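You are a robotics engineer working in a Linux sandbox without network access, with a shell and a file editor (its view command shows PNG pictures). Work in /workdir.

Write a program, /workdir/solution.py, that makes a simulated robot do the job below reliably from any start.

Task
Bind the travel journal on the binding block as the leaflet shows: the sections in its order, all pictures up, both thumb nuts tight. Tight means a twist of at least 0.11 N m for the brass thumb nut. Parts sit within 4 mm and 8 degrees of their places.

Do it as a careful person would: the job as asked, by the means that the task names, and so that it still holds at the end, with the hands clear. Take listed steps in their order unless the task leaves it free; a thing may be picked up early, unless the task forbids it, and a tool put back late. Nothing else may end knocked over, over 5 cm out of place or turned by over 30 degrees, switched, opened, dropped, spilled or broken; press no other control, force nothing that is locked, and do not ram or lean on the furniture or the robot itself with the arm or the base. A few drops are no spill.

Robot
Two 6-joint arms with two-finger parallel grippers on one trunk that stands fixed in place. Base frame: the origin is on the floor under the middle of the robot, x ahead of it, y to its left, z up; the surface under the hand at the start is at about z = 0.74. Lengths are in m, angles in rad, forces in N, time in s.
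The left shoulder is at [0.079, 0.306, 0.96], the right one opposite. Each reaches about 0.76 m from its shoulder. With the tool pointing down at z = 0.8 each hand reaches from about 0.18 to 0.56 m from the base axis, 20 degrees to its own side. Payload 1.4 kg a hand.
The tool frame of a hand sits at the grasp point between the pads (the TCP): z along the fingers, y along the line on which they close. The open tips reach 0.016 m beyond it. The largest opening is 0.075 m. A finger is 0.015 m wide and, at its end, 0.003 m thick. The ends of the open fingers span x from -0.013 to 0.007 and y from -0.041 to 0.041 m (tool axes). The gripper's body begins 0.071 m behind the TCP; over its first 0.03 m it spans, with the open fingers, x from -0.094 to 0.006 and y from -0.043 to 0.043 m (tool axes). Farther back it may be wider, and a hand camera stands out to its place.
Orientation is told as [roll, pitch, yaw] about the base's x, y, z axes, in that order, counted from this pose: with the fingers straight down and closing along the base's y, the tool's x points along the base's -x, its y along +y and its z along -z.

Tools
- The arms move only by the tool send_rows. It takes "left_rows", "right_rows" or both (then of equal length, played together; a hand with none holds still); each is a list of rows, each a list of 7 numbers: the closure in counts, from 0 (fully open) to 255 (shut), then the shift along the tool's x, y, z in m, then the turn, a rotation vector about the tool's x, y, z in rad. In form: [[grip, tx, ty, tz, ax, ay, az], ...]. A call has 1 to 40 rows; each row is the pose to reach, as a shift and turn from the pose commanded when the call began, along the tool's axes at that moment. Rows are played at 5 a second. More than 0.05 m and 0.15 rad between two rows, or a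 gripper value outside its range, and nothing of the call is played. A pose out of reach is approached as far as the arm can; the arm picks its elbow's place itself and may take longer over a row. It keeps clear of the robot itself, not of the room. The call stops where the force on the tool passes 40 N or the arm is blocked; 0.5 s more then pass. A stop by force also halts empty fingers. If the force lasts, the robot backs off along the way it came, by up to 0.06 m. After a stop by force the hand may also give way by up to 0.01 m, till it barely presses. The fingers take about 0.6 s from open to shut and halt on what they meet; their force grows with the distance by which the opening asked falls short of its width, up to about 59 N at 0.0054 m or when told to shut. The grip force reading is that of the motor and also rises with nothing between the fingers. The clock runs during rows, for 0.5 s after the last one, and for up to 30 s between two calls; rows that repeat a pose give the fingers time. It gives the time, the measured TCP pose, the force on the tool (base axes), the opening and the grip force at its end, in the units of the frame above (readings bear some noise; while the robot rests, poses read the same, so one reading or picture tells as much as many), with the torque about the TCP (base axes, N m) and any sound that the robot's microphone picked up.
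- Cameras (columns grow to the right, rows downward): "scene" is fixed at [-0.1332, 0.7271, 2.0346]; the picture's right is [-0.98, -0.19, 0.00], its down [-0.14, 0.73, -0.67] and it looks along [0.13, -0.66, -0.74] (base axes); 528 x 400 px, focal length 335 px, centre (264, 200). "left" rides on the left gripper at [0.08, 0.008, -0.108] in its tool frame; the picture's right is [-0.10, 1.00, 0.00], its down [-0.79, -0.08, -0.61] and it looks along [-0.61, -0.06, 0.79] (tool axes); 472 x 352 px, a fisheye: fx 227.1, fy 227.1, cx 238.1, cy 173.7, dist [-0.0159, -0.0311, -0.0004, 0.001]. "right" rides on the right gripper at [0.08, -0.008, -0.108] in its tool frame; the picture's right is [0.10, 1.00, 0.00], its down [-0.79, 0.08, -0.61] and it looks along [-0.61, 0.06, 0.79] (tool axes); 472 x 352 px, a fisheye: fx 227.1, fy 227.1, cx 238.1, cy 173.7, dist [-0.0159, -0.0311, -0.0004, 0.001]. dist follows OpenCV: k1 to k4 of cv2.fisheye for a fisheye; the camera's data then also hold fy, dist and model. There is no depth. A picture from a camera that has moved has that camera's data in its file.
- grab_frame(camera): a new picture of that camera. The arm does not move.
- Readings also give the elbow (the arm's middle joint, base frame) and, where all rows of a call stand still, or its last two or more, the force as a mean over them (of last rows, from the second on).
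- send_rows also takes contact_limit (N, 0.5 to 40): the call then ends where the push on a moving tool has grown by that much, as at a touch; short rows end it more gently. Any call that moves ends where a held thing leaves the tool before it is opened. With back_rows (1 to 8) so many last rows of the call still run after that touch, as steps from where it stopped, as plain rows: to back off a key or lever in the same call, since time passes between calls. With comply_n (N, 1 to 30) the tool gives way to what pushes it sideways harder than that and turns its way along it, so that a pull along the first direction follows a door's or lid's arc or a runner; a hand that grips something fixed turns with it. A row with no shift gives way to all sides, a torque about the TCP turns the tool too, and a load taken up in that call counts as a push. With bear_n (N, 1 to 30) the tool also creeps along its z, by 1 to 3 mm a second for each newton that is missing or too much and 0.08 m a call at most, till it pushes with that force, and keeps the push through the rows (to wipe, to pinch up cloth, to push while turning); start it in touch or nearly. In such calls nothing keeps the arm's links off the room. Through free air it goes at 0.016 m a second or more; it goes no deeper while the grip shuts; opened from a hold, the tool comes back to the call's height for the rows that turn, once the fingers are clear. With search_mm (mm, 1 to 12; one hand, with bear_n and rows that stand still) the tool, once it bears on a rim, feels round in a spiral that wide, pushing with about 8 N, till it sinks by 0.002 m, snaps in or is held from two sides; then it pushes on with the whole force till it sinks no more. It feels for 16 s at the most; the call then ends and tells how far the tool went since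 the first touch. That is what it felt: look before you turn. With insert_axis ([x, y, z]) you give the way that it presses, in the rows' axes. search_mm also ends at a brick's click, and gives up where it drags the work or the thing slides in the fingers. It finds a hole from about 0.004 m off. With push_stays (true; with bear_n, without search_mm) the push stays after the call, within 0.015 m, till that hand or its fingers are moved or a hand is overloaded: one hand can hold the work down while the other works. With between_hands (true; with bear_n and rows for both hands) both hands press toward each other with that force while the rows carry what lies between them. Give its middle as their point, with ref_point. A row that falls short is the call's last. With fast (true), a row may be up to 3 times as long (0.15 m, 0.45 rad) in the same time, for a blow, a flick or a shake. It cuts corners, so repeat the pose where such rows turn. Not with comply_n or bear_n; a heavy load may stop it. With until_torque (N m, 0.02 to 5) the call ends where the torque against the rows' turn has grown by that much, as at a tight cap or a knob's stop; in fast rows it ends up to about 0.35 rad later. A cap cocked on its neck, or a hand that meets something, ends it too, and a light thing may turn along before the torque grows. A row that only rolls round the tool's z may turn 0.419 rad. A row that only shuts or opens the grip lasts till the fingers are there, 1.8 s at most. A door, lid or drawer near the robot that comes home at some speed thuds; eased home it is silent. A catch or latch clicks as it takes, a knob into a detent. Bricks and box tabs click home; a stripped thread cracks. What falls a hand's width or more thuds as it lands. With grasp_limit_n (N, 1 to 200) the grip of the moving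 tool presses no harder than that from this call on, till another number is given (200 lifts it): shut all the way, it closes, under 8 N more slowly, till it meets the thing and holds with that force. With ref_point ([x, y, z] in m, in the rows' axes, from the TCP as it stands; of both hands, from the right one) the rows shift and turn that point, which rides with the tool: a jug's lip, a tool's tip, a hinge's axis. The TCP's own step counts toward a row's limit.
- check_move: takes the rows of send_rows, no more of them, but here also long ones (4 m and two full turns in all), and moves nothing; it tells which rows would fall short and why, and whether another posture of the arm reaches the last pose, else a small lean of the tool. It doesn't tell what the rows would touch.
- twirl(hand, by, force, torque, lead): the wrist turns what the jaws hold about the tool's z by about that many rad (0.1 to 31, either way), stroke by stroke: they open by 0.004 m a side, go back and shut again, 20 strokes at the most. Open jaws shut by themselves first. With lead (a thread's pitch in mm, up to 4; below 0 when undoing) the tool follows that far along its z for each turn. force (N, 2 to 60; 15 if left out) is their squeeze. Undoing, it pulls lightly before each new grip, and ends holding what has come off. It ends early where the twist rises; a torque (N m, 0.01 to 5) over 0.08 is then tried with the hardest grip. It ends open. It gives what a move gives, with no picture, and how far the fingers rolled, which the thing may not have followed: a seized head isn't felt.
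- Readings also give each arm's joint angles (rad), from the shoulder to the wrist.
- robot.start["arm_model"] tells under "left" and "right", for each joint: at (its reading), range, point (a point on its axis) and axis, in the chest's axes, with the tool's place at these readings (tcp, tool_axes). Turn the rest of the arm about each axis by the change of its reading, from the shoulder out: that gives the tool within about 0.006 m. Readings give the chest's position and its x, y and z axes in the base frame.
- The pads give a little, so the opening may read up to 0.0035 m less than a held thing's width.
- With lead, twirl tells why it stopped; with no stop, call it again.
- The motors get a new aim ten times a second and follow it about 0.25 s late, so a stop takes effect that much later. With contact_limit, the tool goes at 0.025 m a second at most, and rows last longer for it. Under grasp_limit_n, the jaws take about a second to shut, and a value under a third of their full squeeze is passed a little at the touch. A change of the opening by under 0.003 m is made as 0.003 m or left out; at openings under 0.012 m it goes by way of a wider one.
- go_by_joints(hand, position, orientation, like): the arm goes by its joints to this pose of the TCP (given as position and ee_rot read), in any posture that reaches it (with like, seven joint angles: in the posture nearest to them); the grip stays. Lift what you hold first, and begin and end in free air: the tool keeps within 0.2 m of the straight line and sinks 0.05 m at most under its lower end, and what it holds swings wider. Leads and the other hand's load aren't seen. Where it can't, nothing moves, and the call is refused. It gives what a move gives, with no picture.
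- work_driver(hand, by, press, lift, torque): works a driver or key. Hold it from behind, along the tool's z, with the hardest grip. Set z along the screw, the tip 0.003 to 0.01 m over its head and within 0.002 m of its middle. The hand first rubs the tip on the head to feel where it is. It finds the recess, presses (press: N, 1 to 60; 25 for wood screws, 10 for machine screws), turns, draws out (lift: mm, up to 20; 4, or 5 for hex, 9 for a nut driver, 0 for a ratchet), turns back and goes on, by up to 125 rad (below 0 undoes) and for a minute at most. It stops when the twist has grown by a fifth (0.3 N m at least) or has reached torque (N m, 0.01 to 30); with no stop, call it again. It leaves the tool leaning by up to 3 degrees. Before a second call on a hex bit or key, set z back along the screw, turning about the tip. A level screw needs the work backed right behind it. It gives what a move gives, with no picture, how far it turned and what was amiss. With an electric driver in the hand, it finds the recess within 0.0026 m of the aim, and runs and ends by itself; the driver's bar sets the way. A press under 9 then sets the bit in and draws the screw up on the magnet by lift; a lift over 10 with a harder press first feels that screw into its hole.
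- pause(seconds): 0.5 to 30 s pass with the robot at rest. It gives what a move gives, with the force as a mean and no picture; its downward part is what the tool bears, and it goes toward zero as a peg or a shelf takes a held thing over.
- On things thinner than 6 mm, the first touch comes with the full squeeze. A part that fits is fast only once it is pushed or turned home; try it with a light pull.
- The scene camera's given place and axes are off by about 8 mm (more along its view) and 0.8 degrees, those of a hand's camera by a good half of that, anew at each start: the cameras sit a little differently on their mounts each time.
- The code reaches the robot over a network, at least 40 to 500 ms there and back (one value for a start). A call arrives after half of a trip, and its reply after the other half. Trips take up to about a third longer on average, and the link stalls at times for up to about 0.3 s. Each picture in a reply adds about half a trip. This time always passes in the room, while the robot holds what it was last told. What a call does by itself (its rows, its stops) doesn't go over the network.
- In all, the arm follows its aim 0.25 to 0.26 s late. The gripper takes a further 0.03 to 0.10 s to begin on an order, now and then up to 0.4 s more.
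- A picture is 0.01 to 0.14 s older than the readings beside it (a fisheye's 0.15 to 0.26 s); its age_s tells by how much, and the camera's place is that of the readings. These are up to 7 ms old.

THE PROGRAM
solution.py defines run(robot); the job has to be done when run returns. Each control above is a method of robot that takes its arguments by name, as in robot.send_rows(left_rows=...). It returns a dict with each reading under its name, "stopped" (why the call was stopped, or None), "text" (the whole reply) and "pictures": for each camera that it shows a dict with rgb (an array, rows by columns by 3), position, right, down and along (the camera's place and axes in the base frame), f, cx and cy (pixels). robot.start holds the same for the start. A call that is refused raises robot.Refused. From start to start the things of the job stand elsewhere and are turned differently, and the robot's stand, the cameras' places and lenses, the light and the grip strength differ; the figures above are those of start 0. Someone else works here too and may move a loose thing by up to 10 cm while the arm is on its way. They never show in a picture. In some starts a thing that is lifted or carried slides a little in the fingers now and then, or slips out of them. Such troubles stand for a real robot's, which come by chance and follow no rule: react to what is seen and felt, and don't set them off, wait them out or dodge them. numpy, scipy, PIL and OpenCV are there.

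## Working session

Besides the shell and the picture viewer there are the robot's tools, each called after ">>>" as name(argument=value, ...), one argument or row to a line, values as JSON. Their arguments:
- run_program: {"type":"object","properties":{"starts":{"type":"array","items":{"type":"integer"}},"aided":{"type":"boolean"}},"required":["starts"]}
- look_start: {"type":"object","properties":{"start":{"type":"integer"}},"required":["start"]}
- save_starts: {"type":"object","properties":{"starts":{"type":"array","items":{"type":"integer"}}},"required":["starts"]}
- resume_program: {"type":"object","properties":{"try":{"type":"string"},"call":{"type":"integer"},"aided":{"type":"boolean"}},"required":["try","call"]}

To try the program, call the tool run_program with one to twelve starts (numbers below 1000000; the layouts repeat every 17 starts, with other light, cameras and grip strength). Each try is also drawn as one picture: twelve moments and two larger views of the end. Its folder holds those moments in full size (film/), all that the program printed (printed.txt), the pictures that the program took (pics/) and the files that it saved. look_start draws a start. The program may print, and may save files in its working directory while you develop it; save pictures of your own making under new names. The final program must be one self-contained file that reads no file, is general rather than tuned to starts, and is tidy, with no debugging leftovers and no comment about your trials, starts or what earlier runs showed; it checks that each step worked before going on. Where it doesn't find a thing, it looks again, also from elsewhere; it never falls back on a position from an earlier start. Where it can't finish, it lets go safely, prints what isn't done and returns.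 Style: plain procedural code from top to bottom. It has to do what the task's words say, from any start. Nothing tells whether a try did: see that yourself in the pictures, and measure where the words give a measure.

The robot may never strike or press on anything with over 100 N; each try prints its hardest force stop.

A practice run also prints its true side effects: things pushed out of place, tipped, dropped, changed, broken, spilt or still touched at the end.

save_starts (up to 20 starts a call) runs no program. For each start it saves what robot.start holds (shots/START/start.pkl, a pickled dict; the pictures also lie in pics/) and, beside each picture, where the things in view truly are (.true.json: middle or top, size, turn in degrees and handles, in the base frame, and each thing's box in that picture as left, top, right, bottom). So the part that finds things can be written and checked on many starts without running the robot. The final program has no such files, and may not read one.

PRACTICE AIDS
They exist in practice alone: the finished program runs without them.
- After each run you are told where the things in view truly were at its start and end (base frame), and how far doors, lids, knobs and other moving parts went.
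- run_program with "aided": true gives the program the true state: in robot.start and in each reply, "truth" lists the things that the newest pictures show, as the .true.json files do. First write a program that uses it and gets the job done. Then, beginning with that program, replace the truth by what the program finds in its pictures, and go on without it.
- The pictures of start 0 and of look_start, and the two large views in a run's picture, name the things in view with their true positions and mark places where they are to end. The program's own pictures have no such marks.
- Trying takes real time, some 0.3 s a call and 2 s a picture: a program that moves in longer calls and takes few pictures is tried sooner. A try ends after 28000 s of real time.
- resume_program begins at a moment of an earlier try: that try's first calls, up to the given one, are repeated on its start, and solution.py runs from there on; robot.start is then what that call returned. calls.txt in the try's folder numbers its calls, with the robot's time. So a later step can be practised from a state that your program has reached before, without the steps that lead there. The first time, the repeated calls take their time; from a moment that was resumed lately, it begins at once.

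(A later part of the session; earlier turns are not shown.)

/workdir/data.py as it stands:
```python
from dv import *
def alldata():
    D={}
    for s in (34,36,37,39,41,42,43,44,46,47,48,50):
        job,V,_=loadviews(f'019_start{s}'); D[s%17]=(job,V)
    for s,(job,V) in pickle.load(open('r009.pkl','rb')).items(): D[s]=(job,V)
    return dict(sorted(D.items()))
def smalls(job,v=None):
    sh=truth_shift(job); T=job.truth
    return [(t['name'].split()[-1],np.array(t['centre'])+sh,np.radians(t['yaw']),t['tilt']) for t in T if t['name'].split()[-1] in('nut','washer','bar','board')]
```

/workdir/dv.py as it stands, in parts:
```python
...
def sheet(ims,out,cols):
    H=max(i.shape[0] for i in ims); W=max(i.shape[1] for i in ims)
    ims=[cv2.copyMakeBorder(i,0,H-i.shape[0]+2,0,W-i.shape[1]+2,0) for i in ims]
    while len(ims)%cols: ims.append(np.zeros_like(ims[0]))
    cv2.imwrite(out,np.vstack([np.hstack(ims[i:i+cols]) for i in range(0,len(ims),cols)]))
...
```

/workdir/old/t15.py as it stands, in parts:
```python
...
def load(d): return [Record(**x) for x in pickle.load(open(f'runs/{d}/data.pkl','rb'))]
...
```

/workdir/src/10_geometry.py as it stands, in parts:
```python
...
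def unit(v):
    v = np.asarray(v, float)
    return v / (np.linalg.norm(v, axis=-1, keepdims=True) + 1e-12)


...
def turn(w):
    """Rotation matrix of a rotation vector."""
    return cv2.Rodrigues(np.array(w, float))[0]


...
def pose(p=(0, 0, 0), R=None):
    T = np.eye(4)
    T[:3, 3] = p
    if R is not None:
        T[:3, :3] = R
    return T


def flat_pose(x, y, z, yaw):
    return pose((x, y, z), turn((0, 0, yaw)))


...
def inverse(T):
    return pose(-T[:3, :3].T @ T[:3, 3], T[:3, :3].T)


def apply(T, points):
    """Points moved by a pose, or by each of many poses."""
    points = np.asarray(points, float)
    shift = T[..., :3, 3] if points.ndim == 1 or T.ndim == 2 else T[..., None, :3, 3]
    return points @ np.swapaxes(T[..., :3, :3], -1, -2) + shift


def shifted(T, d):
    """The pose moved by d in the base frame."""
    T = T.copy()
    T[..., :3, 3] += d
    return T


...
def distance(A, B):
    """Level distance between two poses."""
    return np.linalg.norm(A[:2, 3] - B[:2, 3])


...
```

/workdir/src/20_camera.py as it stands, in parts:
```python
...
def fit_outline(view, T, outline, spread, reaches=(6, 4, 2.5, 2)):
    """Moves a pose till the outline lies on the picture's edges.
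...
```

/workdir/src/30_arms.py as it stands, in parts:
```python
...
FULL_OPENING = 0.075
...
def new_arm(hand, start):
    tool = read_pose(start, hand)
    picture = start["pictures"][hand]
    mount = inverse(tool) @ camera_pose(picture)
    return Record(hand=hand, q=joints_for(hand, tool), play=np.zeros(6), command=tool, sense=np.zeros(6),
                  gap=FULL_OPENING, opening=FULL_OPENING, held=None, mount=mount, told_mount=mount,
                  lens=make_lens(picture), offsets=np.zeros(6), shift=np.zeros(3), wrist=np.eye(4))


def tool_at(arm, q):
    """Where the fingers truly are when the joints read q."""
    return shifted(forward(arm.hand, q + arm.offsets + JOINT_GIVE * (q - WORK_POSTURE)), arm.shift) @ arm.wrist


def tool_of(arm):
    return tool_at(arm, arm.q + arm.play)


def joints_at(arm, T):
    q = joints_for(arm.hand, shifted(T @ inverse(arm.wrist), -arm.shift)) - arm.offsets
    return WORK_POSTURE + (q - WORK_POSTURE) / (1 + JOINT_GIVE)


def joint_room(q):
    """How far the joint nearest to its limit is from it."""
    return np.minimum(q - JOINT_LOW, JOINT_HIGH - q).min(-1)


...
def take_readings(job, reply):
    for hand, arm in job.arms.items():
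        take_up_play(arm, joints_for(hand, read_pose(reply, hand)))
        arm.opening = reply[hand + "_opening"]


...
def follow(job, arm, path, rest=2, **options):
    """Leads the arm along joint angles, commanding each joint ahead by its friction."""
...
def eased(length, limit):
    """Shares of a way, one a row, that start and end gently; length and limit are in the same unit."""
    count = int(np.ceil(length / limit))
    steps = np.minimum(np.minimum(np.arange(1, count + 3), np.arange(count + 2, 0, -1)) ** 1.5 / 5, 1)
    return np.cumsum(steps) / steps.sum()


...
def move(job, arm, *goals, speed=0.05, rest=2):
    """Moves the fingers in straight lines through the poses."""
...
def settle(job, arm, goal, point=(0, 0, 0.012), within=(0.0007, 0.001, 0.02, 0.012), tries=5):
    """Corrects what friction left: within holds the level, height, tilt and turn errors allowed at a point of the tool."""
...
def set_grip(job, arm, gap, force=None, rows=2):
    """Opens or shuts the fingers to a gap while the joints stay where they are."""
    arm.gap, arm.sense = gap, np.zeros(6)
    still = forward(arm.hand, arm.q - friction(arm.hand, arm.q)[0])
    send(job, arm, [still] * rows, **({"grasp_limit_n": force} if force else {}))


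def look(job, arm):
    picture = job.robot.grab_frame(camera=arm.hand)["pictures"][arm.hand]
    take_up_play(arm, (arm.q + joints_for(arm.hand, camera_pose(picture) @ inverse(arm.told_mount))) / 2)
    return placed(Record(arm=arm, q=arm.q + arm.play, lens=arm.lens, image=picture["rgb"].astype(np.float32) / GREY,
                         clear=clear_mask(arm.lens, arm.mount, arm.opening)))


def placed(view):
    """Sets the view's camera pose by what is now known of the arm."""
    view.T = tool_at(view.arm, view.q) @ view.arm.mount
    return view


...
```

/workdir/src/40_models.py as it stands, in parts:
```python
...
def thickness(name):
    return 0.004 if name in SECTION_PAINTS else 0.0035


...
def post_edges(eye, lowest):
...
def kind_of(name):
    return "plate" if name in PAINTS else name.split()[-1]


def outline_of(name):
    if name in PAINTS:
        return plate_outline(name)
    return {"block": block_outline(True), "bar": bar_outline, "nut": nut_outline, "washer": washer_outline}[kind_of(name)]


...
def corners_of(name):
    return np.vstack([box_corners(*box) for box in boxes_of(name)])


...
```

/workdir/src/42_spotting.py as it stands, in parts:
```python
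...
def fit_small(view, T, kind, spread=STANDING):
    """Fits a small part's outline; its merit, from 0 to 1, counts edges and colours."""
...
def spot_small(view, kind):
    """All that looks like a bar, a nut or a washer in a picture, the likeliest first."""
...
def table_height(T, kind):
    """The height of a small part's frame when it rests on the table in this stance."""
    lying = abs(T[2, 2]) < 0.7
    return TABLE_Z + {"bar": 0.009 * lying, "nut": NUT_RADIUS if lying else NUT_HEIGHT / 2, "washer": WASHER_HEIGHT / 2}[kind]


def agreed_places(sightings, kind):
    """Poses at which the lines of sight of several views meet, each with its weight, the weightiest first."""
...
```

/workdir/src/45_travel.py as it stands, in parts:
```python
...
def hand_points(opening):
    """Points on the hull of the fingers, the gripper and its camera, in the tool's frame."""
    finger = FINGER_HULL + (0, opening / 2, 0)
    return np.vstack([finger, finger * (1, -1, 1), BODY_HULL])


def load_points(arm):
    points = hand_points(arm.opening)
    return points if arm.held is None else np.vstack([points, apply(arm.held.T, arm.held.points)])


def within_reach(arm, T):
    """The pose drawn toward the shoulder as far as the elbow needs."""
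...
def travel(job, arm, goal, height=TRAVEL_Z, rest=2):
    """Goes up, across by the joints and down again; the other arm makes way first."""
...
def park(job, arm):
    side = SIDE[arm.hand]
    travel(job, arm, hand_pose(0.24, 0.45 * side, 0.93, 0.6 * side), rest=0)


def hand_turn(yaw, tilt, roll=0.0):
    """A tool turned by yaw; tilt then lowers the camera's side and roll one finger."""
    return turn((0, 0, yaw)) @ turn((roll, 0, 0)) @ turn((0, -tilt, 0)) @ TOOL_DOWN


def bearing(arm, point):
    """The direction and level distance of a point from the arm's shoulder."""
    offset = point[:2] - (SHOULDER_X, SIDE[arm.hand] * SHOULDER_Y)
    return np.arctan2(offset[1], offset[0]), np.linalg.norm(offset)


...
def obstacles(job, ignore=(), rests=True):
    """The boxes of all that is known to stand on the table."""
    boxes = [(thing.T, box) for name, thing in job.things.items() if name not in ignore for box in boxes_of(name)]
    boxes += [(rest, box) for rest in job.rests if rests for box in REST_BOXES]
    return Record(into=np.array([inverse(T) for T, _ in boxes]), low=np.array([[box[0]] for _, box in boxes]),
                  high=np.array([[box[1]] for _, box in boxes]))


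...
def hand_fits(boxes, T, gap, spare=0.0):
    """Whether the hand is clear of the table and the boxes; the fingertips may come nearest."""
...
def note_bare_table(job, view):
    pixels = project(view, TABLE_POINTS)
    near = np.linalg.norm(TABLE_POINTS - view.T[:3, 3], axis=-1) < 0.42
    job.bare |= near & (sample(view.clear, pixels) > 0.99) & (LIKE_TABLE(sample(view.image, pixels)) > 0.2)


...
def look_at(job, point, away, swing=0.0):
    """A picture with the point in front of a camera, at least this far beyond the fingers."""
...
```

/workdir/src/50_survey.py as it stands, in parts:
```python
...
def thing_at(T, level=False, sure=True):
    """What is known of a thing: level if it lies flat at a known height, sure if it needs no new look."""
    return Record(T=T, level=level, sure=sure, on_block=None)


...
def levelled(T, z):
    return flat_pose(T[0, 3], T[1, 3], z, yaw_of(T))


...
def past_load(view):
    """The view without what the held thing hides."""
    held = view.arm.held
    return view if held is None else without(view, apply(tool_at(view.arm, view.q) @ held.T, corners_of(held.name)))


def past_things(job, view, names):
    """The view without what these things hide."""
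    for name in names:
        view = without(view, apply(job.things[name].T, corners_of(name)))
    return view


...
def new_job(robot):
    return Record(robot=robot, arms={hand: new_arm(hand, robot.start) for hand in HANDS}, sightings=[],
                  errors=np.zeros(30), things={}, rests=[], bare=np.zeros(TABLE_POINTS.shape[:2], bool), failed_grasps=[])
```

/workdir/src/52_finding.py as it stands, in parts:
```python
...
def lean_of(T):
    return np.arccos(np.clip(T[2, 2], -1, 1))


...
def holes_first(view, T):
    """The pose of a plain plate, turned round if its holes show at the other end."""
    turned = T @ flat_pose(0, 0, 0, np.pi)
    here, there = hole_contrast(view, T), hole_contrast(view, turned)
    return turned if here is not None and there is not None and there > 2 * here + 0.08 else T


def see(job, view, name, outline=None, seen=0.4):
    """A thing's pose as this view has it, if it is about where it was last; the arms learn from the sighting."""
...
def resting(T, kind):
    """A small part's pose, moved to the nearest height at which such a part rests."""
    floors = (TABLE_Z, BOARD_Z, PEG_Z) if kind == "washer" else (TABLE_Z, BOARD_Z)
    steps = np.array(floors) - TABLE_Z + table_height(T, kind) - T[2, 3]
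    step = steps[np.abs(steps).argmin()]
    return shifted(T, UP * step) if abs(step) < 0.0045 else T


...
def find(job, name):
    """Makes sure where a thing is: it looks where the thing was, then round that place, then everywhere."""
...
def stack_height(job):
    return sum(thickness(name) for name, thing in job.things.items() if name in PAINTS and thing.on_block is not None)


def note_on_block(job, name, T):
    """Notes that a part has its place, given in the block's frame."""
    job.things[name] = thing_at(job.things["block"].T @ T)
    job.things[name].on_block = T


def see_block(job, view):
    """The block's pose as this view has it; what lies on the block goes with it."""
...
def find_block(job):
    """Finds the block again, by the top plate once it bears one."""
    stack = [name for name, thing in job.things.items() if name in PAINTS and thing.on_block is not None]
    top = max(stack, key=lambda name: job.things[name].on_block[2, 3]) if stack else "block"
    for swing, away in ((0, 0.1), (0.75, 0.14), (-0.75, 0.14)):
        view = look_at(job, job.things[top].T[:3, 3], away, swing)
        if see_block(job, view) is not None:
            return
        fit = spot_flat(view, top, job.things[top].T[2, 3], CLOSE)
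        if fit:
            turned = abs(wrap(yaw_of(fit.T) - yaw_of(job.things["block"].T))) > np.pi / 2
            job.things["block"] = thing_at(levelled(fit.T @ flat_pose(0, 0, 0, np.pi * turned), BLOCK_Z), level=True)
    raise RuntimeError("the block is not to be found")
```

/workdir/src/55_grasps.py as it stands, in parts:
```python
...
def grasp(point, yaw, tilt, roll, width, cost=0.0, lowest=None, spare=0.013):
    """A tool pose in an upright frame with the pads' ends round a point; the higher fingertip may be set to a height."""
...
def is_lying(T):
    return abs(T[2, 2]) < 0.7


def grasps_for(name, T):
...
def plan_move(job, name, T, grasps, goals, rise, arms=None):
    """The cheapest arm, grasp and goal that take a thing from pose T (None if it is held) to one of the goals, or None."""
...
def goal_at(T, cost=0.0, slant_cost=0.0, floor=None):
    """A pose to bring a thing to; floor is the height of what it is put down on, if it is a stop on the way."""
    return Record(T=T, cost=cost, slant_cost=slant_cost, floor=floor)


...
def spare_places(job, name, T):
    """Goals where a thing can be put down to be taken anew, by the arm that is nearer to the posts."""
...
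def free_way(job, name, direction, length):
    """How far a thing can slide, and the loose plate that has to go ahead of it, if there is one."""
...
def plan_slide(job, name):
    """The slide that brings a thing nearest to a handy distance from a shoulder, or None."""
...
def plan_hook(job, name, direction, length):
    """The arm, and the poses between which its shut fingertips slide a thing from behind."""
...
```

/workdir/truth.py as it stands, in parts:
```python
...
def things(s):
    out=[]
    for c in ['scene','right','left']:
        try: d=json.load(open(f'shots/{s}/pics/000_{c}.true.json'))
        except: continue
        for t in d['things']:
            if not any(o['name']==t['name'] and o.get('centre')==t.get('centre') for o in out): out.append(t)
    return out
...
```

```bash
cd /workdir; cat > src/60_handling.py <<'E'


# ---------------------------------------------------------------- taking and putting down

IN_HAND = np.array([0.003, 0.0005, 0.002, 0.012, 0.05, 0.008])
ROUND_IN_HAND = np.array([0.002, 0.0005, 0.0007, 0.012, 0.03, 0.008])


def grips(arm, width):
    return width - 0.0045 < arm.opening < width + 0.003


def hold_at(arm, T):
    """The tool pose that puts the held thing at T."""
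    return T @ inverse(arm.held.T)


def lift(job, arm, height, speed=0.05):
    move(job, arm, within_reach(arm, shifted(tool_of(arm), UP * height)), speed=speed, rest=1)


def see_held(job, view):
    """Measures how the held thing sits in the fingers, where it may have slid. Returns how far it has."""
    arm, held, tool = view.arm, view.arm.held, tool_at(view.arm, view.q)
    if not grips(arm, held.grasp.width):
        raise RuntimeError("the %s has left the fingers" % held.name)
    spread = ROUND_IN_HAND if kind_of(held.name) in ("nut", "washer") else IN_HAND
    fits = []
    for x, z, pitch in [(0, 0, 0)] + [(x, z, pitch) for x in (0, -0.004, 0.004) for z in (0, 0.003) for pitch in (0, -0.12, 0.12)][1:]:
        guess = tool @ pose(PAD_POINT + (x, 0, z), turn((0, pitch, 0))) @ pose(-PAD_POINT) @ held.T
        lever = np.kron(np.eye(2), tool[:3, :3])
        lever[:3, 3:] = np.cross(tool[:3, :3].T, guess[:3, 3] - apply(tool, PAD_POINT)).T
        fits.append(fit_outline(view, guess, outline_of(held.name), lever @ np.diag(spread ** 2) @ lever.T, (6, 4, 3, 2)))
        if fits[0].support > 0.8:
            break
    fit = max(fits, key=lambda fit: fit.count * (1.2 if fit is fits[0] else 1))
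    if fit.support < 0.45 or fit.seen < 0.3:
        return 0.0
    before, held.T = held.T, inverse(tool) @ fit.T
    return np.linalg.norm(apply(held.T, corners_of(held.name)) - apply(before, corners_of(held.name)), axis=1).max()


def pick(job, name, plan):
    """Takes a thing; False if it was not as expected."""
    arm, g, thing = plan.arm, plan.grasp, job.things[name]
    arm.gap = g.gap
    above = thing.T @ g.T
    above = shifted(above, UP * (apply(thing.T, corners_of(name))[:, 2].max() + 0.01 - apply(above, hand_points(g.gap))[:, 2].min()))
    travel(job, arm, within_reach(arm, above))
    view = look(job, arm)
    T = see(job, view, name)
    if T is None or (name == "back" and holes_first(view, T) is not T):
        job.things[name].sure = False
        job.failed_grasps.append(thing.T @ g.T)
        return False
    goal = T @ g.T
    move(job, arm, shifted(goal, UP * 0.008), goal, speed=0.03)
    settle(job, arm, goal, within=(0.001, 0.0008, 0.015, 0.02), tries=3)
    before = tool_of(arm)
    blocked = before[2, 3] - goal[2, 3] > 0.003
    if not blocked:
        set_grip(job, arm, 0, GRIP_FORCE[kind_of(name)], 7)
    if blocked or not grips(arm, g.width):
        job.things[name].sure = False
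        job.failed_grasps.append(goal)
        set_grip(job, arm, g.gap, rows=4)
        lift(job, arm, 0.03)
        return False
    arm.held = Record(name=name, T=inverse(before) @ T, points=corners_of(name), grasp=g, origin=T)
    arm.held.T[1, 3] -= apply(arm.held.T, g.point)[1]
    del job.things[name]
    lift(job, arm, 0.02, speed=0.04)
    see_held(job, look(job, arm))
    return True


def let_go(job, arm, rise=0.03):
    held = arm.held
    job.things[held.name], arm.held = thing_at(tool_of(arm) @ held.T, sure=False), None
    set_grip(job, arm, held.grasp.gap, rows=4)
    lift(job, arm, rise)


def put_down(job, arm, goal):
    """Puts the held thing down at a stop on its way."""
    name = arm.held.name
    travel(job, arm, within_reach(arm, hold_at(arm, shifted(goal.T, UP * 0.015))))
    see_held(job, look(job, arm))
    T = hold_at(arm, goal.T)
    lowest = apply(goal.T, corners_of(name))[:, 2].min() if name in PAINTS else apply(T, load_points(arm))[:, 2].min()
    T = shifted(T, UP * (goal.floor + 0.0005 - lowest))
    move(job, arm, shifted(T, UP * 0.008), T, speed=0.03)
    let_go(job, arm)
    thing = job.things[name]
    if name in PAINTS:
        job.things[name] = thing_at(levelled(thing.T, goal.floor + thickness(name)), level=abs(goal.floor - REST_Z) < 1e-6)
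    else:
        stance = levelled(thing.T @ pose(R=turn((0, np.pi * (thing.T[2, 2] < 0), 0))), 0) if not is_lying(thing.T) else thing.T
        thing.T = pose(np.r_[thing.T[:2, 3], goal.floor - TABLE_Z + table_height(stance, kind_of(name))], stance[:3, :3])


def slide(job, name, direction, length):
    """Slides a thing with the shut fingertips, after the plates that lie in its way."""
    length, ahead = free_way(job, name, direction, length)
    if ahead:
        find(job, ahead)
        gap = (job.things[ahead].T[:3, 3] - job.things[name].T[:3, 3]) @ direction - 2 * PLATE_HALF[1]
        if gap - length < FINGER_ROOM:
            slide(job, ahead, direction, length - gap + FINGER_ROOM + 0.004)
            gap = (job.things[ahead].T[:3, 3] - job.things[name].T[:3, 3]) @ direction - 2 * PLATE_HALF[1]
            length = min(length, gap - 0.8 * FINGER_ROOM)
    hook = plan_hook(job, name, direction, length) if length > 0.003 else None
    if hook is None:
        return
    arm, thing = hook.arm, job.things[name]
    arm.gap = 0.0
    top = apply(thing.T, corners_of(name))[:, 2].max()
    rise = top + 0.008 - apply(hook.first, hand_points(0))[:, 2].min()
    travel(job, arm, within_reach(arm, shifted(hook.first, UP * rise)))
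    move(job, arm, hook.first, speed=0.03)
    settle(job, arm, hook.first, within=(0.003, 0.001, 0.05, 0.05), tries=2)
    job.things[name] = thing_at(shifted(thing.T, length * direction), sure=False)
    move(job, arm, hook.last, speed=0.03)
    move(job, arm, within_reach(arm, shifted(hook.last, UP * rise - 0.004 * direction)), rest=1)
    find(job, name)


def fetch(job, name, goals, rise):
    """Takes a thing in a grasp that suits one of the goals. It may be slid nearer or change hands on the way."""
    stops = 0
    for _ in range(12):
        find(job, name)
        T = job.things[name].T
        grasps = grasps_for(name, T)
        direct = None if is_lying(T) else plan_move(job, name, T, grasps, goals, rise)
        plan = direct
        if direct is None or (direct.cost > 2.2 and not stops):
            relay = plan_move(job, name, T, grasps, spare_places(job, name, T), 0.015)
            plan = relay if relay and (direct is None or relay.cost + 1.8 < direct.cost) else direct
        way = plan_slide(job, name) if plan is None or plan.grasp.cost > 1.3 else None
        if way and (plan is None or (way.short < 0.02 and name in PAINTS)):
            slide(job, name, way.direction, way.length)
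            if distance(job.things[name].T, T) > 0.005:
                continue
        if plan is None:
            raise RuntimeError("there is no way to take the %s" % name)
        if pick(job, name, plan):
            if plan is direct:
                return plan
            put_down(job, plan.arm, plan.goal)
            stops += 1
    raise RuntimeError("the %s could not be taken" % name)


def free_hands(job):
    """After a mishap: notes what was lost, puts down what is still held and lifts the hands."""
    for arm in job.arms.values():
        take_readings(job, job.robot.pause(seconds=1.0))
        held = arm.held
        if held and not grips(arm, held.grasp.width):
            job.things[held.name] = thing_at(levelled(tool_of(arm) @ held.T, REST_Z), sure=False)
            arm.held = None
        elif held:
            lift(job, arm, max(TRAVEL_Z - apply(tool_of(arm), load_points(arm))[:, 2].min(), 0.001), speed=0.03)
            g = Record(**{**vars(held.grasp), "T": inverse(held.T)})
            plan = plan_move(job, held.name, None, [g], spare_places(job, held.name, tool_of(arm) @ held.T), 0.015, [arm])
            floor = apply(held.origin, corners_of(held.name))[:, 2].min()
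            put_down(job, arm, plan.goal if plan else goal_at(held.origin, floor=floor))
        elif arm.opening < arm.gap - 0.002 or (arm.gap == 0 and arm.opening > 0.002):
            set_grip(job, arm, min(arm.opening + 0.012, FULL_OPENING), rows=4)


def persist(job, step, *arguments):
    """Tries a step till it has worked; after a few mishaps the last one is passed on."""
    mishap = None
    for _ in range(6):
        try:
            if mishap:
                free_hands(job)
            return step(job, *arguments)
        except (RuntimeError, job.robot.Refused) as error:
            mishap = error
    raise RuntimeError(mishap)
E
cat > src/70_steps.py <<'E'


# ---------------------------------------------------------------- the bar, the plates and the rings

# Where to try next after a miss: along the line of sight and across it.
RETRIES = 1e-3 * np.array([(0, 0), (2, 0), (-2, 0), (0, 0), (4, 0), (-4, 0), (0, 2), (0, -2)])


def retry_offset(view, point, retry):
    toward = unit((view.T[:3, 3] - point) * (1, 1, 0))
    return retry[0] * toward + retry[1] * np.cross(UP, toward)


def lower(job, arm, T, point, speed=0.02):
    """Lowers the held thing to a pose. Returns how far above it the given point of the thing was held up."""
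    move(job, arm, hold_at(arm, T), speed=speed)
    return apply(tool_of(arm) @ arm.held.T, point)[2] - apply(T, point)[2]


def line_up(job, arm, T, point, within):
    """Brings the held thing to a pose, most exactly at the given point of it, and again if it has slid in the fingers."""
    for _ in range(3):
        move(job, arm, hold_at(arm, T), speed=0.06)
        settle(job, arm, hold_at(arm, T), apply(arm.held.T, point), within, tries=4)
        if see_held(job, look(job, arm)) < 0.0012:
            break


def look_at_block(job, arm):
    """A picture by the carrying hand, and the block's pose in it."""
    view = look(job, arm)
    see_held(job, view)
    B = see_block(job, view)
    return view, job.things["block"].T if B is None else B, B is not None


def bar_is_seated(job):
    view = look_at(job, apply(job.things["block"].T @ POCKET, (0, 0, 0.03)), 0.07)
    B = see(job, past_things(job, view, ["bar"]), "block", seen=0.2)
    seat = (job.things["block"].T if B is None else B) @ POCKET
    fit = fit_small(placed(view), seat, "bar", (0.002, 0.002, 0.001, 0.05, 0.05, 0.04))
    posts = np.array([(0, y, z) for y in (POST_Y, -POST_Y) for z in (0, POST_TOP)])
    return fit.support > 0.6 and np.linalg.norm(apply(fit.T, posts) - apply(seat, posts), axis=1).max() < 0.0032


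def set_bar(job):
    seats = [POCKET, POCKET @ flat_pose(0, 0, 0, np.pi)]
    goals = [goal_at(job.things["block"].T @ seat, slant_cost=2) for seat in seats]
    plan = fetch(job, "bar", goals, 0.03)
    arm, seat = plan.arm, seats[[goal is plan.goal for goal in goals].index(True)]
    travel(job, arm, hold_at(arm, shifted(plan.goal.T, UP * 0.03)))
    for retry in RETRIES[:5] * 0.6:
        view, B, seen = look_at_block(job, arm)
        move(job, arm, hold_at(arm, shifted(B @ seat, UP * 0.008)), speed=0.03)
        view, B, seen_again = look_at_block(job, arm)
        if not seen and not seen_again:
            job.things["block"].sure = False
            raise RuntimeError("the block is not where it was")
        T = shifted(B @ seat, retry_offset(view, B[:3, 3], retry))
        line_up(job, arm, shifted(T, UP * 0.0065), (0, 0, 0), (0.0004, 0.001, 0.02, 0.008))
        if lower(job, arm, shifted(T, UP * -0.002), (0, 0, 0)) < 0.0042:
            break
        lift(job, arm, 0.02)
    let_go(job, arm)
    if not bar_is_seated(job):
        raise RuntimeError("the bar is not in its pocket")
    note_on_block(job, "bar", POCKET)


def see_posts(job, arm):
    """A picture by the carrying hand, and the block's frame in it, shifted to suit the posts as they stand."""
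    view, B, seen = look_at_block(job, arm)
    lowest = stack_height(job) + 0.007
    fit = fit_outline(past_load(view), B @ POCKET, lambda eye: post_edges(eye, lowest), (0.001, 0.001, 0.0003, 0.005, 0.005, 0.02), (3, 2, 2))
    if not seen and fit.support < 0.5:
        job.things["block"].sure = False
        raise RuntimeError("the block is not where it was")
    tips = (0, 0, POST_TOP)
    return view, shifted(B, (apply(fit.T, tips) - apply(B @ POCKET, tips)) * (fit.support > 0.5))


def beside(arm, T, B):
    """The tool pose moved off the block's side, toward the robot, so that the camera sees past the load."""
    across = B[:3, 1] * -np.sign(B[:3, 1] @ turn((0, 0, bearing(arm, T[:3, 3])[0]))[:, 0])
    options = [shifted(T, way * across) for way in (0.09, 0.075, 0.06, -0.075)]
    return max(options, key=lambda P: min(joint_room(joints_at(arm, P)), 0))


def plate_is_down(job, arm, name, seat):
    for view in (lambda: look(job, arm), lambda: look_at(job, apply(job.things["block"].T, seat[:3, 3]), 0.06)):
        T = job.things["block"].T @ seat
        fit = fit_outline(view(), T, outline_of(name), (0.003, 0.003, 0.002, 0.02, 0.02, 0.05), (8, 5, 3, 2, 2))
        if fit.support > 0.45 and np.linalg.norm(apply(fit.T, HOLES) - apply(T, HOLES), axis=1).max() < 0.005 and lean_of(fit.T) < 0.06:
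            return True
    return False


def lay_plate(job, name):
    seat = pose((0, 0, stack_height(job) + thickness(name)))
    clear = POCKET[2, 3] + POST_TOP + thickness(name) + 0.003
    plan = fetch(job, name, [goal_at(shifted(job.things["block"].T @ seat, UP * 0.013), slant_cost=1)], clear - seat[2, 3] - 0.013)
    arm, holes = plan.arm, HOLES.mean(0)
    for retry in RETRIES:
        B = job.things["block"].T
        travel(job, arm, beside(arm, hold_at(arm, B @ pose((0, 0, clear + 0.003))), B), B[2, 3] + clear - 0.012)
        view, B = see_posts(job, arm)
        B = shifted(B, retry_offset(view, apply(B, holes), retry))
        line_up(job, arm, B @ pose((0, 0, clear)), holes, (0.0008, 0.0015, 0.03, 0.015))
        tips = apply(hold_at(arm, np.eye(4)), hand_points(arm.opening))[:, 2].min()
        release = seat[2, 3] - thickness(name) - min(tips, -thickness(name) - 0.003) + 0.0015
        if lower(job, arm, B @ pose((0, 0, max(clear - 0.013, release))), holes) < 0.0035:
            break
        lift(job, arm, 0.012)
    else:
        raise RuntimeError("the %s does not go over the posts" % name)
    if release < clear - 0.015 and lower(job, arm, B @ pose((0, 0, release)), holes, 0.04) > 0.006:
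        raise RuntimeError("the %s sticks on the posts" % name)
    let_go(job, arm)
    if not plate_is_down(job, arm, name, seat):
        raise RuntimeError("the %s does not lie on the stack" % name)
    note_on_block(job, name, seat)


def thread_ring(job, name, hole, half, depth, lowest):
    """Puts a washer or a nut over a post and lets it go there; its middle is lowered to depth below the tip."""
    tip = hole + (0, 0, POCKET[2, 3] + POST_TOP)
    spot = apply(job.things["block"].T, tip)
    plan = fetch(job, name, [goal_at(flat_pose(*spot, yaw), slant_cost=6) for yaw in np.arange(24) * np.pi / 12], half + 0.012)
    arm, R = plan.arm, plan.goal.T[:3, :3]
    travel(job, arm, hold_at(arm, pose(spot + UP * (half + 0.012), R)), 0.835)
    for retry in RETRIES:
        view, B = see_posts(job, arm)
        spot = apply(B, tip) + retry_offset(view, apply(B, tip), retry)
        line_up(job, arm, pose(spot + UP * (half + 0.002), R), (0, 0, 0), (0.0006, 0.0015, 0.04, 0.1))
        if lower(job, arm, pose(spot - UP * depth, R), (0, 0, 0), 0.012) < 0.5 * (half + depth):
            break
        move(job, arm, hold_at(arm, pose(spot + UP * (half + 0.012), R)), speed=0.03)
    else:
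        raise RuntimeError("the %s does not go over its post" % name)
    let_go(job, arm, 0.015)
    seat = pose(hole + (0, 0, lowest))
    T = shifted(job.things["block"].T @ seat, (spot - apply(job.things["block"].T, tip)) * (0.5, 0.5, 0))
    for view in (lambda: look(job, arm), lambda: look_at(job, T[:3, 3], 0.04, 0.75)):
        fit = fit_small(view(), T, kind_of(name))
        if fit.support > 0.5 and np.linalg.norm(fit.T[:3, 3] - T[:3, 3]) < 0.0045:
            return note_on_block(job, name, seat)
    raise RuntimeError("the %s is not on its post" % name)


def put_washer(job, name, hole):
    thread_ring(job, name, hole, WASHER_HEIGHT / 2, 0.005, stack_height(job) + WASHER_HEIGHT / 2)


def put_nut(job, name, hole):
    thread_ring(job, name, hole, NUT_HEIGHT / 2, 0.0, POCKET[2, 3] + POST_TOP)


def square_stack(job):
    """Evens up the stack's sides between the fingers."""
    find_block(job)
    B, width = job.things["block"].T, 2 * PLATE_HALF[1]
    grasps = [grasp((u, 0, 0.012), yaw, tilt, roll, width, 12 * (0.06 - u) + abs(tilt) + 20 * abs(roll), -0.001, spare=0.019)
              for u in np.arange(-0.03, 0.07, 0.015) for yaw in (0, np.pi) for tilt in np.radians((-24, -12, 0, 12, 24, 33))
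              for roll in (0, -0.03, 0.03)]
    plan = plan_move(job, "block", None, grasps, [goal_at(B)], 0.045)
    if plan is None:
        return
    arm = plan.arm
    arm.gap = FULL_OPENING
    travel(job, arm, shifted(B @ plan.grasp.T, UP * 0.048))
    seen = see_block(job, look(job, arm))
    T = (B if seen is None else seen) @ plan.grasp.T
    move(job, arm, shifted(T, UP * 0.044), T, speed=0.04)
    settle(job, arm, T, within=(0.0007, 0.002, 0.015, 0.015), tries=3)
    set_grip(job, arm, 0, 10, 8)
    set_grip(job, arm, FULL_OPENING, rows=4)
    lift(job, arm, 0.048)
E
cat > src/80_screwing.py <<'E'


# ---------------------------------------------------------------- screwing the nuts down

THREAD_PITCH, NUT_GAP = 0.001, 0.026
LIGHT_GRIP, FIRM_GRIP = 15, 55
SEATED_TWIST, TIGHT_TWIST = 0.105, 0.27


def round_nut(middle, yaw, tilt):
    """The tool pose with the fingertips on both sides of a nut."""
    return grasp(middle, yaw, tilt, 0, 2 * NUT_RADIUS, lowest=middle[2] - 0.0038).T


def plan_strokes(job, name):
    """The arm, tilt and range of yaws for the longest stroke round a nut."""
    middle, options = job.things[name].T[:3, 3], []
    boxes = obstacles(job, [name] + WASHERS)
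    for arm in job.arms.values():
        yaws = bearing(arm, middle)[0] + np.arange(-2.4, 2.41, 0.06)
        for tilt in np.radians((0, 7, 14, 21, 28, 35)):
            poses = np.array([round_nut(middle - 0.004 * UP, yaw, tilt) for yaw in yaws])
            joints = joints_at(arm, poses)
            able = (joint_room(joints) > 0.03) & (joints[:, 2] > JOINT_LOW[2] + 0.15)
            able &= [fits and hand_fits(boxes, T, NUT_GAP, 0.001) for fits, T in zip(able, poses)]
            ends = np.flatnonzero(np.diff(np.r_[0, able, 0])).reshape(-1, 2)
            options += [Record(arm=arm, tilt=tilt, low=yaws[a], high=yaws[b - 1]) for a, b in ends]
    plan = max(options, key=lambda option: option.high - option.low - 2 * option.tilt, default=None)
    if plan is None or plan.high - plan.low < 0.7:
        raise RuntimeError("no hand can turn the %s" % name)
    return plan


def swing(job, plan, middle, start, end, rate=0.14, rest=1):
    """Turns the hand round the nut. Returns the twist against a clockwise turn that is felt at the end."""
    path = [joints_at(plan.arm, round_nut(middle, start + share * (end - start), plan.tilt)) for share in eased(abs(end - start), rate)]
    follow(job, plan.arm, path, rest)
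    return plan.arm.twist


def grip_nut(job, plan, name, middle, yaw, force):
    """Centres the open fingers on the nut by sight and shuts them. Returns the nut's middle."""
    arm = plan.arm
    fit = fit_outline(look(job, arm), pose(middle), nut_outline, (0.003, 0.003, 0.0003, 0.003, 0.003, 1), (6, 4, 2.5, 2))
    if fit.support > 0.5:
        middle = np.r_[fit.T[:2, 3], middle[2]]
    settle(job, arm, round_nut(middle, yaw, plan.tilt), PAD_POINT, (0.001, 0.001, 0.03, 0.1), 2)
    set_grip(job, arm, 0, force, 6)
    if not grips(arm, 2 * NUT_RADIUS):
        raise RuntimeError("the fingers missed the %s" % name)
    return middle


def tighten(job, name):
    """Runs a nut down with a light grip, which slips once it is seated, and tightens it with a firm one."""
    find_block(job)
    plan, thing = plan_strokes(job, name), job.things[name]
    arm, middle = plan.arm, thing.T[:3, 3].copy()
    seated_z = BLOCK_Z + stack_height(job) + WASHER_HEIGHT + NUT_HEIGHT / 2
    arm.gap = NUT_GAP
    travel(job, arm, shifted(round_nut(middle, plan.high, plan.tilt), UP * 0.02))
    fit = fit_small(look(job, arm), thing.T, "nut", STANDING * (1, 1, 0.2, 1, 1, 1))
    if fit.support < 0.5:
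        raise RuntimeError("the %s is not to be seen on its post" % name)
    middle[:2] = fit.T[:2, 3]
    move(job, arm, *(shifted(round_nut(middle, plan.high, plan.tilt), UP * z) for z in (0.014, 0)), speed=0.03)
    seated, turned, twist = middle[2] < seated_z + 0.0003, 0.0, 0.0
    while twist < TIGHT_TWIST:
        if turned > 11 * 2 * np.pi:
            raise RuntimeError("the %s does not get tight" % name)
        middle = grip_nut(job, plan, name, middle, plan.high, FIRM_GRIP if seated else LIGHT_GRIP)
        yaw = plan.high
        if seated:
            while twist < TIGHT_TWIST and yaw > plan.low + 0.07:
                step = min(0.07 if twist > SEATED_TWIST or yaw == plan.high else 0.14, yaw - plan.low)
                twist, yaw = swing(job, plan, middle, yaw, yaw - step, rest=2), yaw - step
        else:
            seated, yaw = swing(job, plan, middle, yaw, plan.low) > SEATED_TWIST, plan.low
        set_grip(job, arm, NUT_GAP, rows=3)
        turned += plan.high - yaw
        middle[2] = max(middle[2] - THREAD_PITCH * (plan.high - yaw) / (2 * np.pi), seated_z)
        note_on_block(job, name, pose(np.r_[thing.on_block[:2, 3], middle[2] - BLOCK_Z]))
        if twist < TIGHT_TWIST:
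            swing(job, plan, middle, yaw, plan.high)
    note_on_block(job, name, pose(np.r_[thing.on_block[:2, 3], seated_z - BLOCK_Z]))
    lift(job, arm, 0.025)
E
cat > src/90_run.py <<'E'


# ---------------------------------------------------------------- the job

def binding_steps(job):
    """The leaflet's steps: what each brings about, its routine and the routine's arguments."""
    return ([("the post bar in its pocket", set_bar)]
            + [("the %s %s laid on" % (name, "section" if name in SECTION_PAINTS else "cover"), lay_plate, name)
               for name in ["back"] + job.order + ["front"]]
            + [("the %s on" % name, put_washer, name, hole) for name, hole in zip(WASHERS, HOLES)]
            + [("the %s on" % name, put_nut, name, hole) for name, hole in zip(NUTS, HOLES)]
            + [("the stack evened up", square_stack)]
            + [("the %s tight" % name, tighten, name) for name in NUTS + NUTS[:1]]
            + [("the stack evened up again", square_stack)])


def clear_away(job):
    free_hands(job)
    for arm in job.arms.values():
        park(job, arm)


def run(robot):
    job = new_job(robot)
    steps = [("the whole binding",)]
    try:
        persist(job, survey)
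        steps = binding_steps(job)
        while steps:
            persist(job, *steps[0][1:])
            steps.pop(0)
        print("The journal is bound.")
    except RuntimeError as error:
        print("Stopped, as %s. Not done: %s." % (error, "; ".join(step[0] for step in steps)))
    try:
        persist(job, clear_away)
    except RuntimeError as error:
        print("The hands are not clear, as %s." % error)
E
python - <<'E'
s=open('/workdir/src/30_arms.py').read()
s=s.replace('''        arm.opening = reply[hand + "_opening"]
''','''        arm.opening, arm.twist = reply[hand + "_opening"], reply[hand + "_ft_torque"][2]
''').replace("gap=FULL_OPENING, opening=FULL_OPENING, held=None,","gap=FULL_OPENING, opening=FULL_OPENING, twist=0.0, held=None,")
open('/workdir/src/30_arms.py','w').write(s)
s=open('/workdir/src/60_handling.py').read()
s=s.replace('''            if mishap:
                free_hands(job)
''','''            if mishap:
                free_hands(job)
            if "block" in job.things and not job.things["block"].sure:
                find_block(job)
''')
open('/workdir/src/60_handling.py','w').write(s)
s=open('/workdir/src/52_finding.py').read()
s=s.replace('''        if see_block(job, view) is not None:
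            return
''','''        if see_block(job, view) is not None:
            job.things["block"].sure = True
            return
''')
open('/workdir/src/52_finding.py','w').write(s)
E
cat > dry.py <<'E'
# offline dry run of the planner: motions are replaced by teleports
import dv
from data import *
import time
D=alldata(); deg=np.degrees
def desc(p):
    g=p.grasp; R=g.T[:3,:3]
    return f"{p.arm.hand[0].upper()}{p.cost:.1f}"+(f"[u{g.point[0]*1e3:.0f},t{deg(g.tilt):.0f},r{deg(np.arcsin(R[2,1])):.0f}]" if p.cost>2.2 else '')
def f_pick(job,name,plan):
    out.append(('>' if plan.goal.floor else '')+desc(plan)); plan.arm.held=Record(name=name); del job.things[name]; return True
def f_put(job,arm,goal):
    n=arm.held.name; arm.held=None; T=goal.T
    if n in PAINTS: job.things[n]=thing_at(levelled(T,REST_Z+thickness(n)))
    else:
        st=T if is_lying(T) else levelled(T@pose(R=turn((0,np.pi*(T[2,2]<0),0))),0)
        job.things[n]=thing_at(pose(np.r_[T[:2,3],goal.floor-TABLE_Z+table_height(st,kind_of(n))],st[:3,:3])); out.append(f'({T[0,3]:.2f},{T[1,3]:.2f}{"L" if is_lying(T) else ""})')
_hook=dv.plan_hook
def f_hook(job,name,d,l):
    h=_hook(job,name,d,l); out.append(f'hook:{name[:5]}{l*1e3:.0f}'+(f'/{deg(np.arccos(-h.first[2,2])):.0f}' if h else '/NONE')); return h
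no=lambda *a,**k:None
dv.pick=f_pick; dv.put_down=f_put; dv.plan_hook=f_hook; dv.find=no; dv.travel=no; dv.move=no; dv.settle=no
for s,(j0,V) in D.items():
    if len(sys.argv)>1 and str(s) not in sys.argv[1:]: continue
    t0=time.time(); job=Record(arms=j0.arms,things={n:thing_at(j0.things[n].T) for n in FLAT_THINGS},bare=np.zeros(TABLE_POINTS.shape[:2],bool),failed_grasps=[])
    for a in job.arms.values(): a.held=None
    job.rests=[levelled(job.things[n].T,REST_Z) for n in PAINTS]
    for v in V:
        if v.tag.startswith('survey'): note_bare_table(job,v)
    if len(sys.argv)==2: cv2.imwrite('v/a.png',cv2.resize(job.bare[::-1,::-1].astype(np.uint8)*255,None,fx=2,fy=2))
    nn=list(NUTS); ww=list(WASHERS)
    for k,c,yaw,tilt in smalls(j0):
        if k=='bar': job.things['bar']=thing_at(flat_pose(*c[:2],c[2]-.0295,yaw)) if not tilt else thing_at(agreed_places([(v,f) for v in V if v.tag.startswith('survey') for f in spot_small(v,'bar')],'bar')[0].T)
        if k=='nut' and nn: job.things[nn.pop(0)]=thing_at(resting(pose(c),'nut') if not tilt else flat_pose(*c[:2],.74,yaw)@LYING_NUT)
        if k=='washer' and ww: job.things[ww.pop(0)]=thing_at(pose(np.r_[c[:2],.7585]))
    B=job.things['block'].T; line=[]
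    for name in ['bar','back']+list(SECTION_PAINTS)+['front']+WASHERS+NUTS:
        out=[]
        if name=='bar': seat=POCKET; goals=[goal_at(B@POCKET@flat_pose(0,0,0,a),slant_cost=2) for a in (0,np.pi)]; rise=.03
        elif name in PAINTS: seat=pose((0,0,stack_height(job)+thickness(name))); goals=[goal_at(shifted(B@seat,UP*.013),slant_cost=1)]; rise=.05-seat[2,3]
        else:
            h=HOLES[int(name[0]=='s')]; seat=pose(h+(0,0,.0415 if 'wash' in name else .056)); goals=[goal_at(flat_pose(*apply(B,h+(0,0,.056)),a),slant_cost=6) for a in np.arange(24)*np.pi/12]; rise=.016
        try: dv.fetch(job,name,goals,rise).arm.held=None
        except RuntimeError as e: out=out[:5]+['FAIL']
        note_on_block(job,name,seat); line.append(name.split()[-1][:2]+':'+' '.join(out))
    for n in NUTS:
        try: p=plan_strokes(job,n); line.append(f'{p.arm.hand[0]}t{deg(p.tilt):.0f}:{p.high-p.low:.1f}')
        except RuntimeError: line.append('NOSTROKE')
    print(s,' | '.join(line),f'{time.time()-t0:.0f}s',flush=True)
E
(python dry.py 0 1 2 3 4 5 6 7 > v/d1.txt 2>&1 &) ; OMP_NUM_THREADS=1 python dry.py 8 9 10 11 12 13 14 16 > v/d2.txt 2>&1; sleep 20; cat v/d1.txt v/d2.txt
```

```text
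0 ba:R2.0 | ba:R0.8 | pu:R0.7 | ye:L1.1 | te:hook:green105/20 hook:blue121/32 hook:teal137/NONE FAIL | re:R0.8 | gr:L1.1 | pi:hook:pink55/20 R0.9 | bl:L1.1 | or:R0.7 | fr:R4.0[u73,t-24,r9] | wa:R2.8[u0,t30,r0] | wa:R2.2[u0,t30,r0] | nu:>R0.1 (0.32,0.03) L1.1 | nu:>R0.0 (0.32,0.03) L0.6 | lt35:2.2 | lt21:2.5 2s
1 ba:R0.7 | ba:L0.2 | pu:L0.7 | ye:L0.1 | te:L0.2 | re:R1.0 | gr:L0.1 | pi:R1.4 | bl:L0.1 | or:L0.7 | fr:L0.7 | wa:R0.9 | wa:R0.5 | nu:>R1.3 (0.12,-0.12) R1.0 | nu:R0.5 | lt0:4.1 | lt0:4.1 1s
2 ba:R1.7 | ba:L0.9 | pu:R1.5 | ye:L1.3 | te:hook:green80/0 hook:blue85/12 hook:teal90/32 L2.2 | re:R1.5 | gr:L1.3 | pi:hook:pink85/24 R1.5 | bl:L1.3 | or:L1.0 | fr:L3.9[u-73,t39,r6] | wa:R3.3[u0,t38,r0] | wa:R2.3[u0,t30,r0] | nu:>R0.0 (0.36,0.01) L0.8 | nu:>R1.9 (0.36,0.01) L0.3 | lt28:2.3 | lt14:3.6 3s
3 ba:R1.5 | ba:L0.1 | pu:L0.5 | ye:L0.4 | te:L0.6 | re:L1.0 | gr:L0.2 | pi:R1.6 | bl:L0.2 | or:L0.4 | fr:R3.5[u73,t39,r0] | wa:R3.3[u0,t38,r0] | wa:R2.4[u0,t30,r0] | nu:>R0.3 (0.33,0.00) L0.1 | nu:>R0.2 (0.33,0.00) L0.0 | lt0:4.1 | lt0:4.1 3s
4 ba:hook:bar65/NONE FAIL | ba:L0.0 | pu:L0.1 | ye:L0.5 | te:L0.7 | re:L0.5 | gr:L0.3 | pi:L1.9 | bl:L0.2 | or:L0.1 | fr:L1.0 | wa:FAIL | wa:FAIL | nu:L0.6 | nu:L0.0 | lt0:4.1 | lt0:4.1 6s
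5 ba:R0.3 | ba:L0.1 | pu:L0.6 | ye:L0.2 | te:L0.1 | re:L0.8 | gr:L0.1 | pi:R0.9 | bl:L0.1 | or:R0.9 | fr:L0.7 | wa:R0.3 | wa:R0.1 | nu:L0.1 | nu:R0.2 | lt0:4.1 | lt0:4.1 1s
6 ba:R1.0 | ba:L0.1 | pu:L0.5 | ye:L0.1 | te:L0.1 | re:L0.9 | gr:L0.0 | pi:R1.3 | bl:L0.0 | or:L0.4 | fr:L0.6 | wa:R1.5 | wa:R1.1 | nu:R1.5 | nu:L0.0 | lt0:4.1 | lt0:4.1 1s
7 ba:R1.5 | ba:L0.6 | pu:L1.2 | ye:L0.6 | te:hook:green65/0 hook:blue70/4 hook:teal75/24 L0.7 | re:R1.4 | gr:L0.6 | pi:hook:pink60/16 R1.4 | bl:L0.6 | or:L0.8 | fr:R5.1[u73,t39,r-9] | wa:R2.9[u0,t30,r0] | wa:R2.3[u0,t30,r0] | nu:>R0.0 (0.32,-0.04) L0.5 | nu:>R0.0 (0.32,-0.04) L0.2 | lt21:2.6 | lt7:4.0 3s
8 ba:>R0.6 (0.33,0.21) L0.0 | ba:L0.2 | pu:L0.8 | ye:L0.2 | te:hook:green75/0 hook:blue80/4 hook:teal85/24 L0.3 | re:R2.1 | gr:L0.2 | pi:hook:pink100/24 R2.0 | bl:L0.2 | or:L0.4 | fr:L2.0 | wa:R5.1[u0,t38,r9] | wa:R3.3[u0,t38,r0] | nu:>R1.1 (0.38,-0.01) L0.1 | nu:>R1.1 (0.38,-0.01) L0.0 | lt0:4.1 | lt0:4.1 3s
9 ba:>R1.9 (0.30,-0.27) L1.7 | ba:L0.1 | pu:L0.2 | ye:L0.2 | te:L1.3 | re:L0.8 | gr:L0.1 | pi:hook:pink90/40 L0.7 | bl:L0.1 | or:L0.1 | fr:L1.7 | wa:L3.0[u0,t30,r0] | wa:L3.8[u0,t38,r0] | nu:L0.2 | nu:L1.4 | lt0:4.1 | lt0:4.1 3s
10 ba:R4.1[u0,t48,r0] | ba:L0.2 | pu:L0.8 | ye:L0.2 | te:hook:green70/0 hook:blue75/4 hook:teal80/24 L0.3 | re:R1.8 | gr:L0.2 | pi:hook:pink90/24 R1.8 | bl:L0.2 | or:L0.6 | fr:L3.8[u-73,t39,r6] | wa:FAIL | wa:R4.0[u0,t38,r0] | nu:>R1.0 (0.32,-0.06) L0.1 | nu:hook:secon130/44 >R0.8 (0.32,-0.06) L0.1 | lt7:4.0 | lt0:4.1 4s
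11 ba:R0.2 | ba:L1.2 | pu:>R1.1 R0.3 | ye:L1.0 | te:L0.8 | re:R1.0 | gr:L0.7 | pi:R0.6 | bl:L0.7 | or:>L0.8 L0.8 | fr:L1.5 | wa:R0.0 | wa:R0.1 | nu:R0.0 | nu:>R1.2 (0.29,0.00) L0.1 | lt0:4.1 | lt0:4.1 1s
12 ba:L3.2[u0,t24,r0] | ba:L0.1 | pu:L0.3 | ye:L0.1 | te:L0.5 | re:L0.9 | gr:L0.1 | pi:R2.1 | bl:L0.1 | or:L0.2 | fr:L0.6 | wa:L5.1[u0,t38,r9] | wa:R3.4[u0,t38,r0] | nu:>R0.0 (0.29,0.02) L0.0 | nu:>R1.0 (0.35,0.03) L0.0 | lt0:4.1 | lt0:4.1 2s
13 ba:>R0.5 (0.12,-0.09) L1.8 | ba:L0.4 | pu:L0.9 | ye:L0.5 | te:hook:green70/0 hook:blue75/4 hook:teal80/24 L0.6 | re:R1.9 | gr:L0.5 | pi:hook:pink105/24 R1.9 | bl:L0.4 | or:L0.6 | fr:hook:front20/40 FAIL | wa:FAIL | wa:R5.2[u0,t38,r9] | nu:>R0.0 (0.32,0.00) L0.3 | nu:hook:secon30/NONE FAIL | lt14:3.5 | lt7:4.0 3s
14 ba:R0.4 | ba:L0.1 | pu:R0.4 | ye:L0.1 | te:L0.1 | re:R0.4 | gr:L0.1 | pi:R0.4 | bl:L0.1 | or:R0.4 | fr:L0.8 | wa:R0.6 | wa:R0.2 | nu:R0.7 | nu:R0.2 | lt0:4.1 | lt0:4.1 1s
16 ba:R1.9 | ba:L0.0 | pu:L0.1 | ye:L0.7 | te:L0.4 | re:L0.3 | gr:L0.6 | pi:L1.3 | bl:L0.4 | or:L0.2 | fr:L0.1 | wa:L2.3[u0,t30,r0] | wa:L3.3[u0,t38,r0] | nu:L1.7 | nu:L0.0 | lt0:4.1 | lt0:4.1 4s
```

```bash
cd /workdir; cat > t5.py <<'E'
from data import *
D=alldata(); ims=[]
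for s in (1,4,13,9):
    j0,V=D[s]; job=Record(bare=np.zeros(TABLE_POINTS.shape[:2],bool))
    for v in V:
        if v.tag.startswith('survey'): note_bare_table(job,v)
    ims.append(cv2.cvtColor(cv2.resize(job.bare[::-1,::-1].astype(np.uint8)*255,None,fx=1.6,fy=1.6),cv2.COLOR_GRAY2BGR))
sheet(ims,'v/a.png',2)
arm=new_arm.__globals__['Record'](hand='right',wrist=np.eye(4),shift=np.zeros(3),offsets=np.zeros(6))
for yaw in (0,45,70,90,110):
  o=[]
  for lean in (30,40,50,56,60,66):
    R=turn((0,-np.radians(lean),0))@hand_turn(np.radians(yaw),0); H=hand_points(0)@R.T; k=H[:,2].argmin(); body=hand_points(0)[:,2]<-0.05
    tipz=H[hand_points(0)[:,2]>0.01,2].min()
    r=np.arange(.4,.85,.002); P=np.array([pose((.06+x,-.3,.753-tipz),R) for x in r]); ok=joint_room(joints_at(arm,P))>=0
    o.append(f'{lean}: {(r[ok].max()+0.016*np.sin(np.radians(lean))) if ok.any() else 0:.3f} body+{(H[body,2].min()-tipz)*1e3:.0f}')
  print(yaw,o)
E
python t5.py
```

```text
0 ['30: 0.618 body+59', '40: 0.658 body+36', '50: 0.696 body+10', '56: 0.715 body+-8', '60: 0.728 body+-19', '66: 0.741 body+-37']
45 ['30: 0.628 body+52', '40: 0.668 body+40', '50: 0.704 body+19', '56: 0.721 body+5', '60: 0.732 body+-6', '66: 0.745 body+-22']
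70 ['30: 0.642 body+47', '40: 0.680 body+34', '50: 0.712 body+19', '56: 0.729 body+10', '60: 0.738 body+4', '66: 0.749 body+-5']
90 ['30: 0.654 body+46', '40: 0.692 body+32', '50: 0.722 body+18', '56: 0.735 body+8', '60: 0.744 body+2', '66: 0.751 body+-7']
110 ['30: 0.668 body+31', '40: 0.702 body+13', '50: 0.730 body+-6', '56: 0.743 body+-18', '60: 0.748 body+-25', '66: 0.755 body+-36']
```

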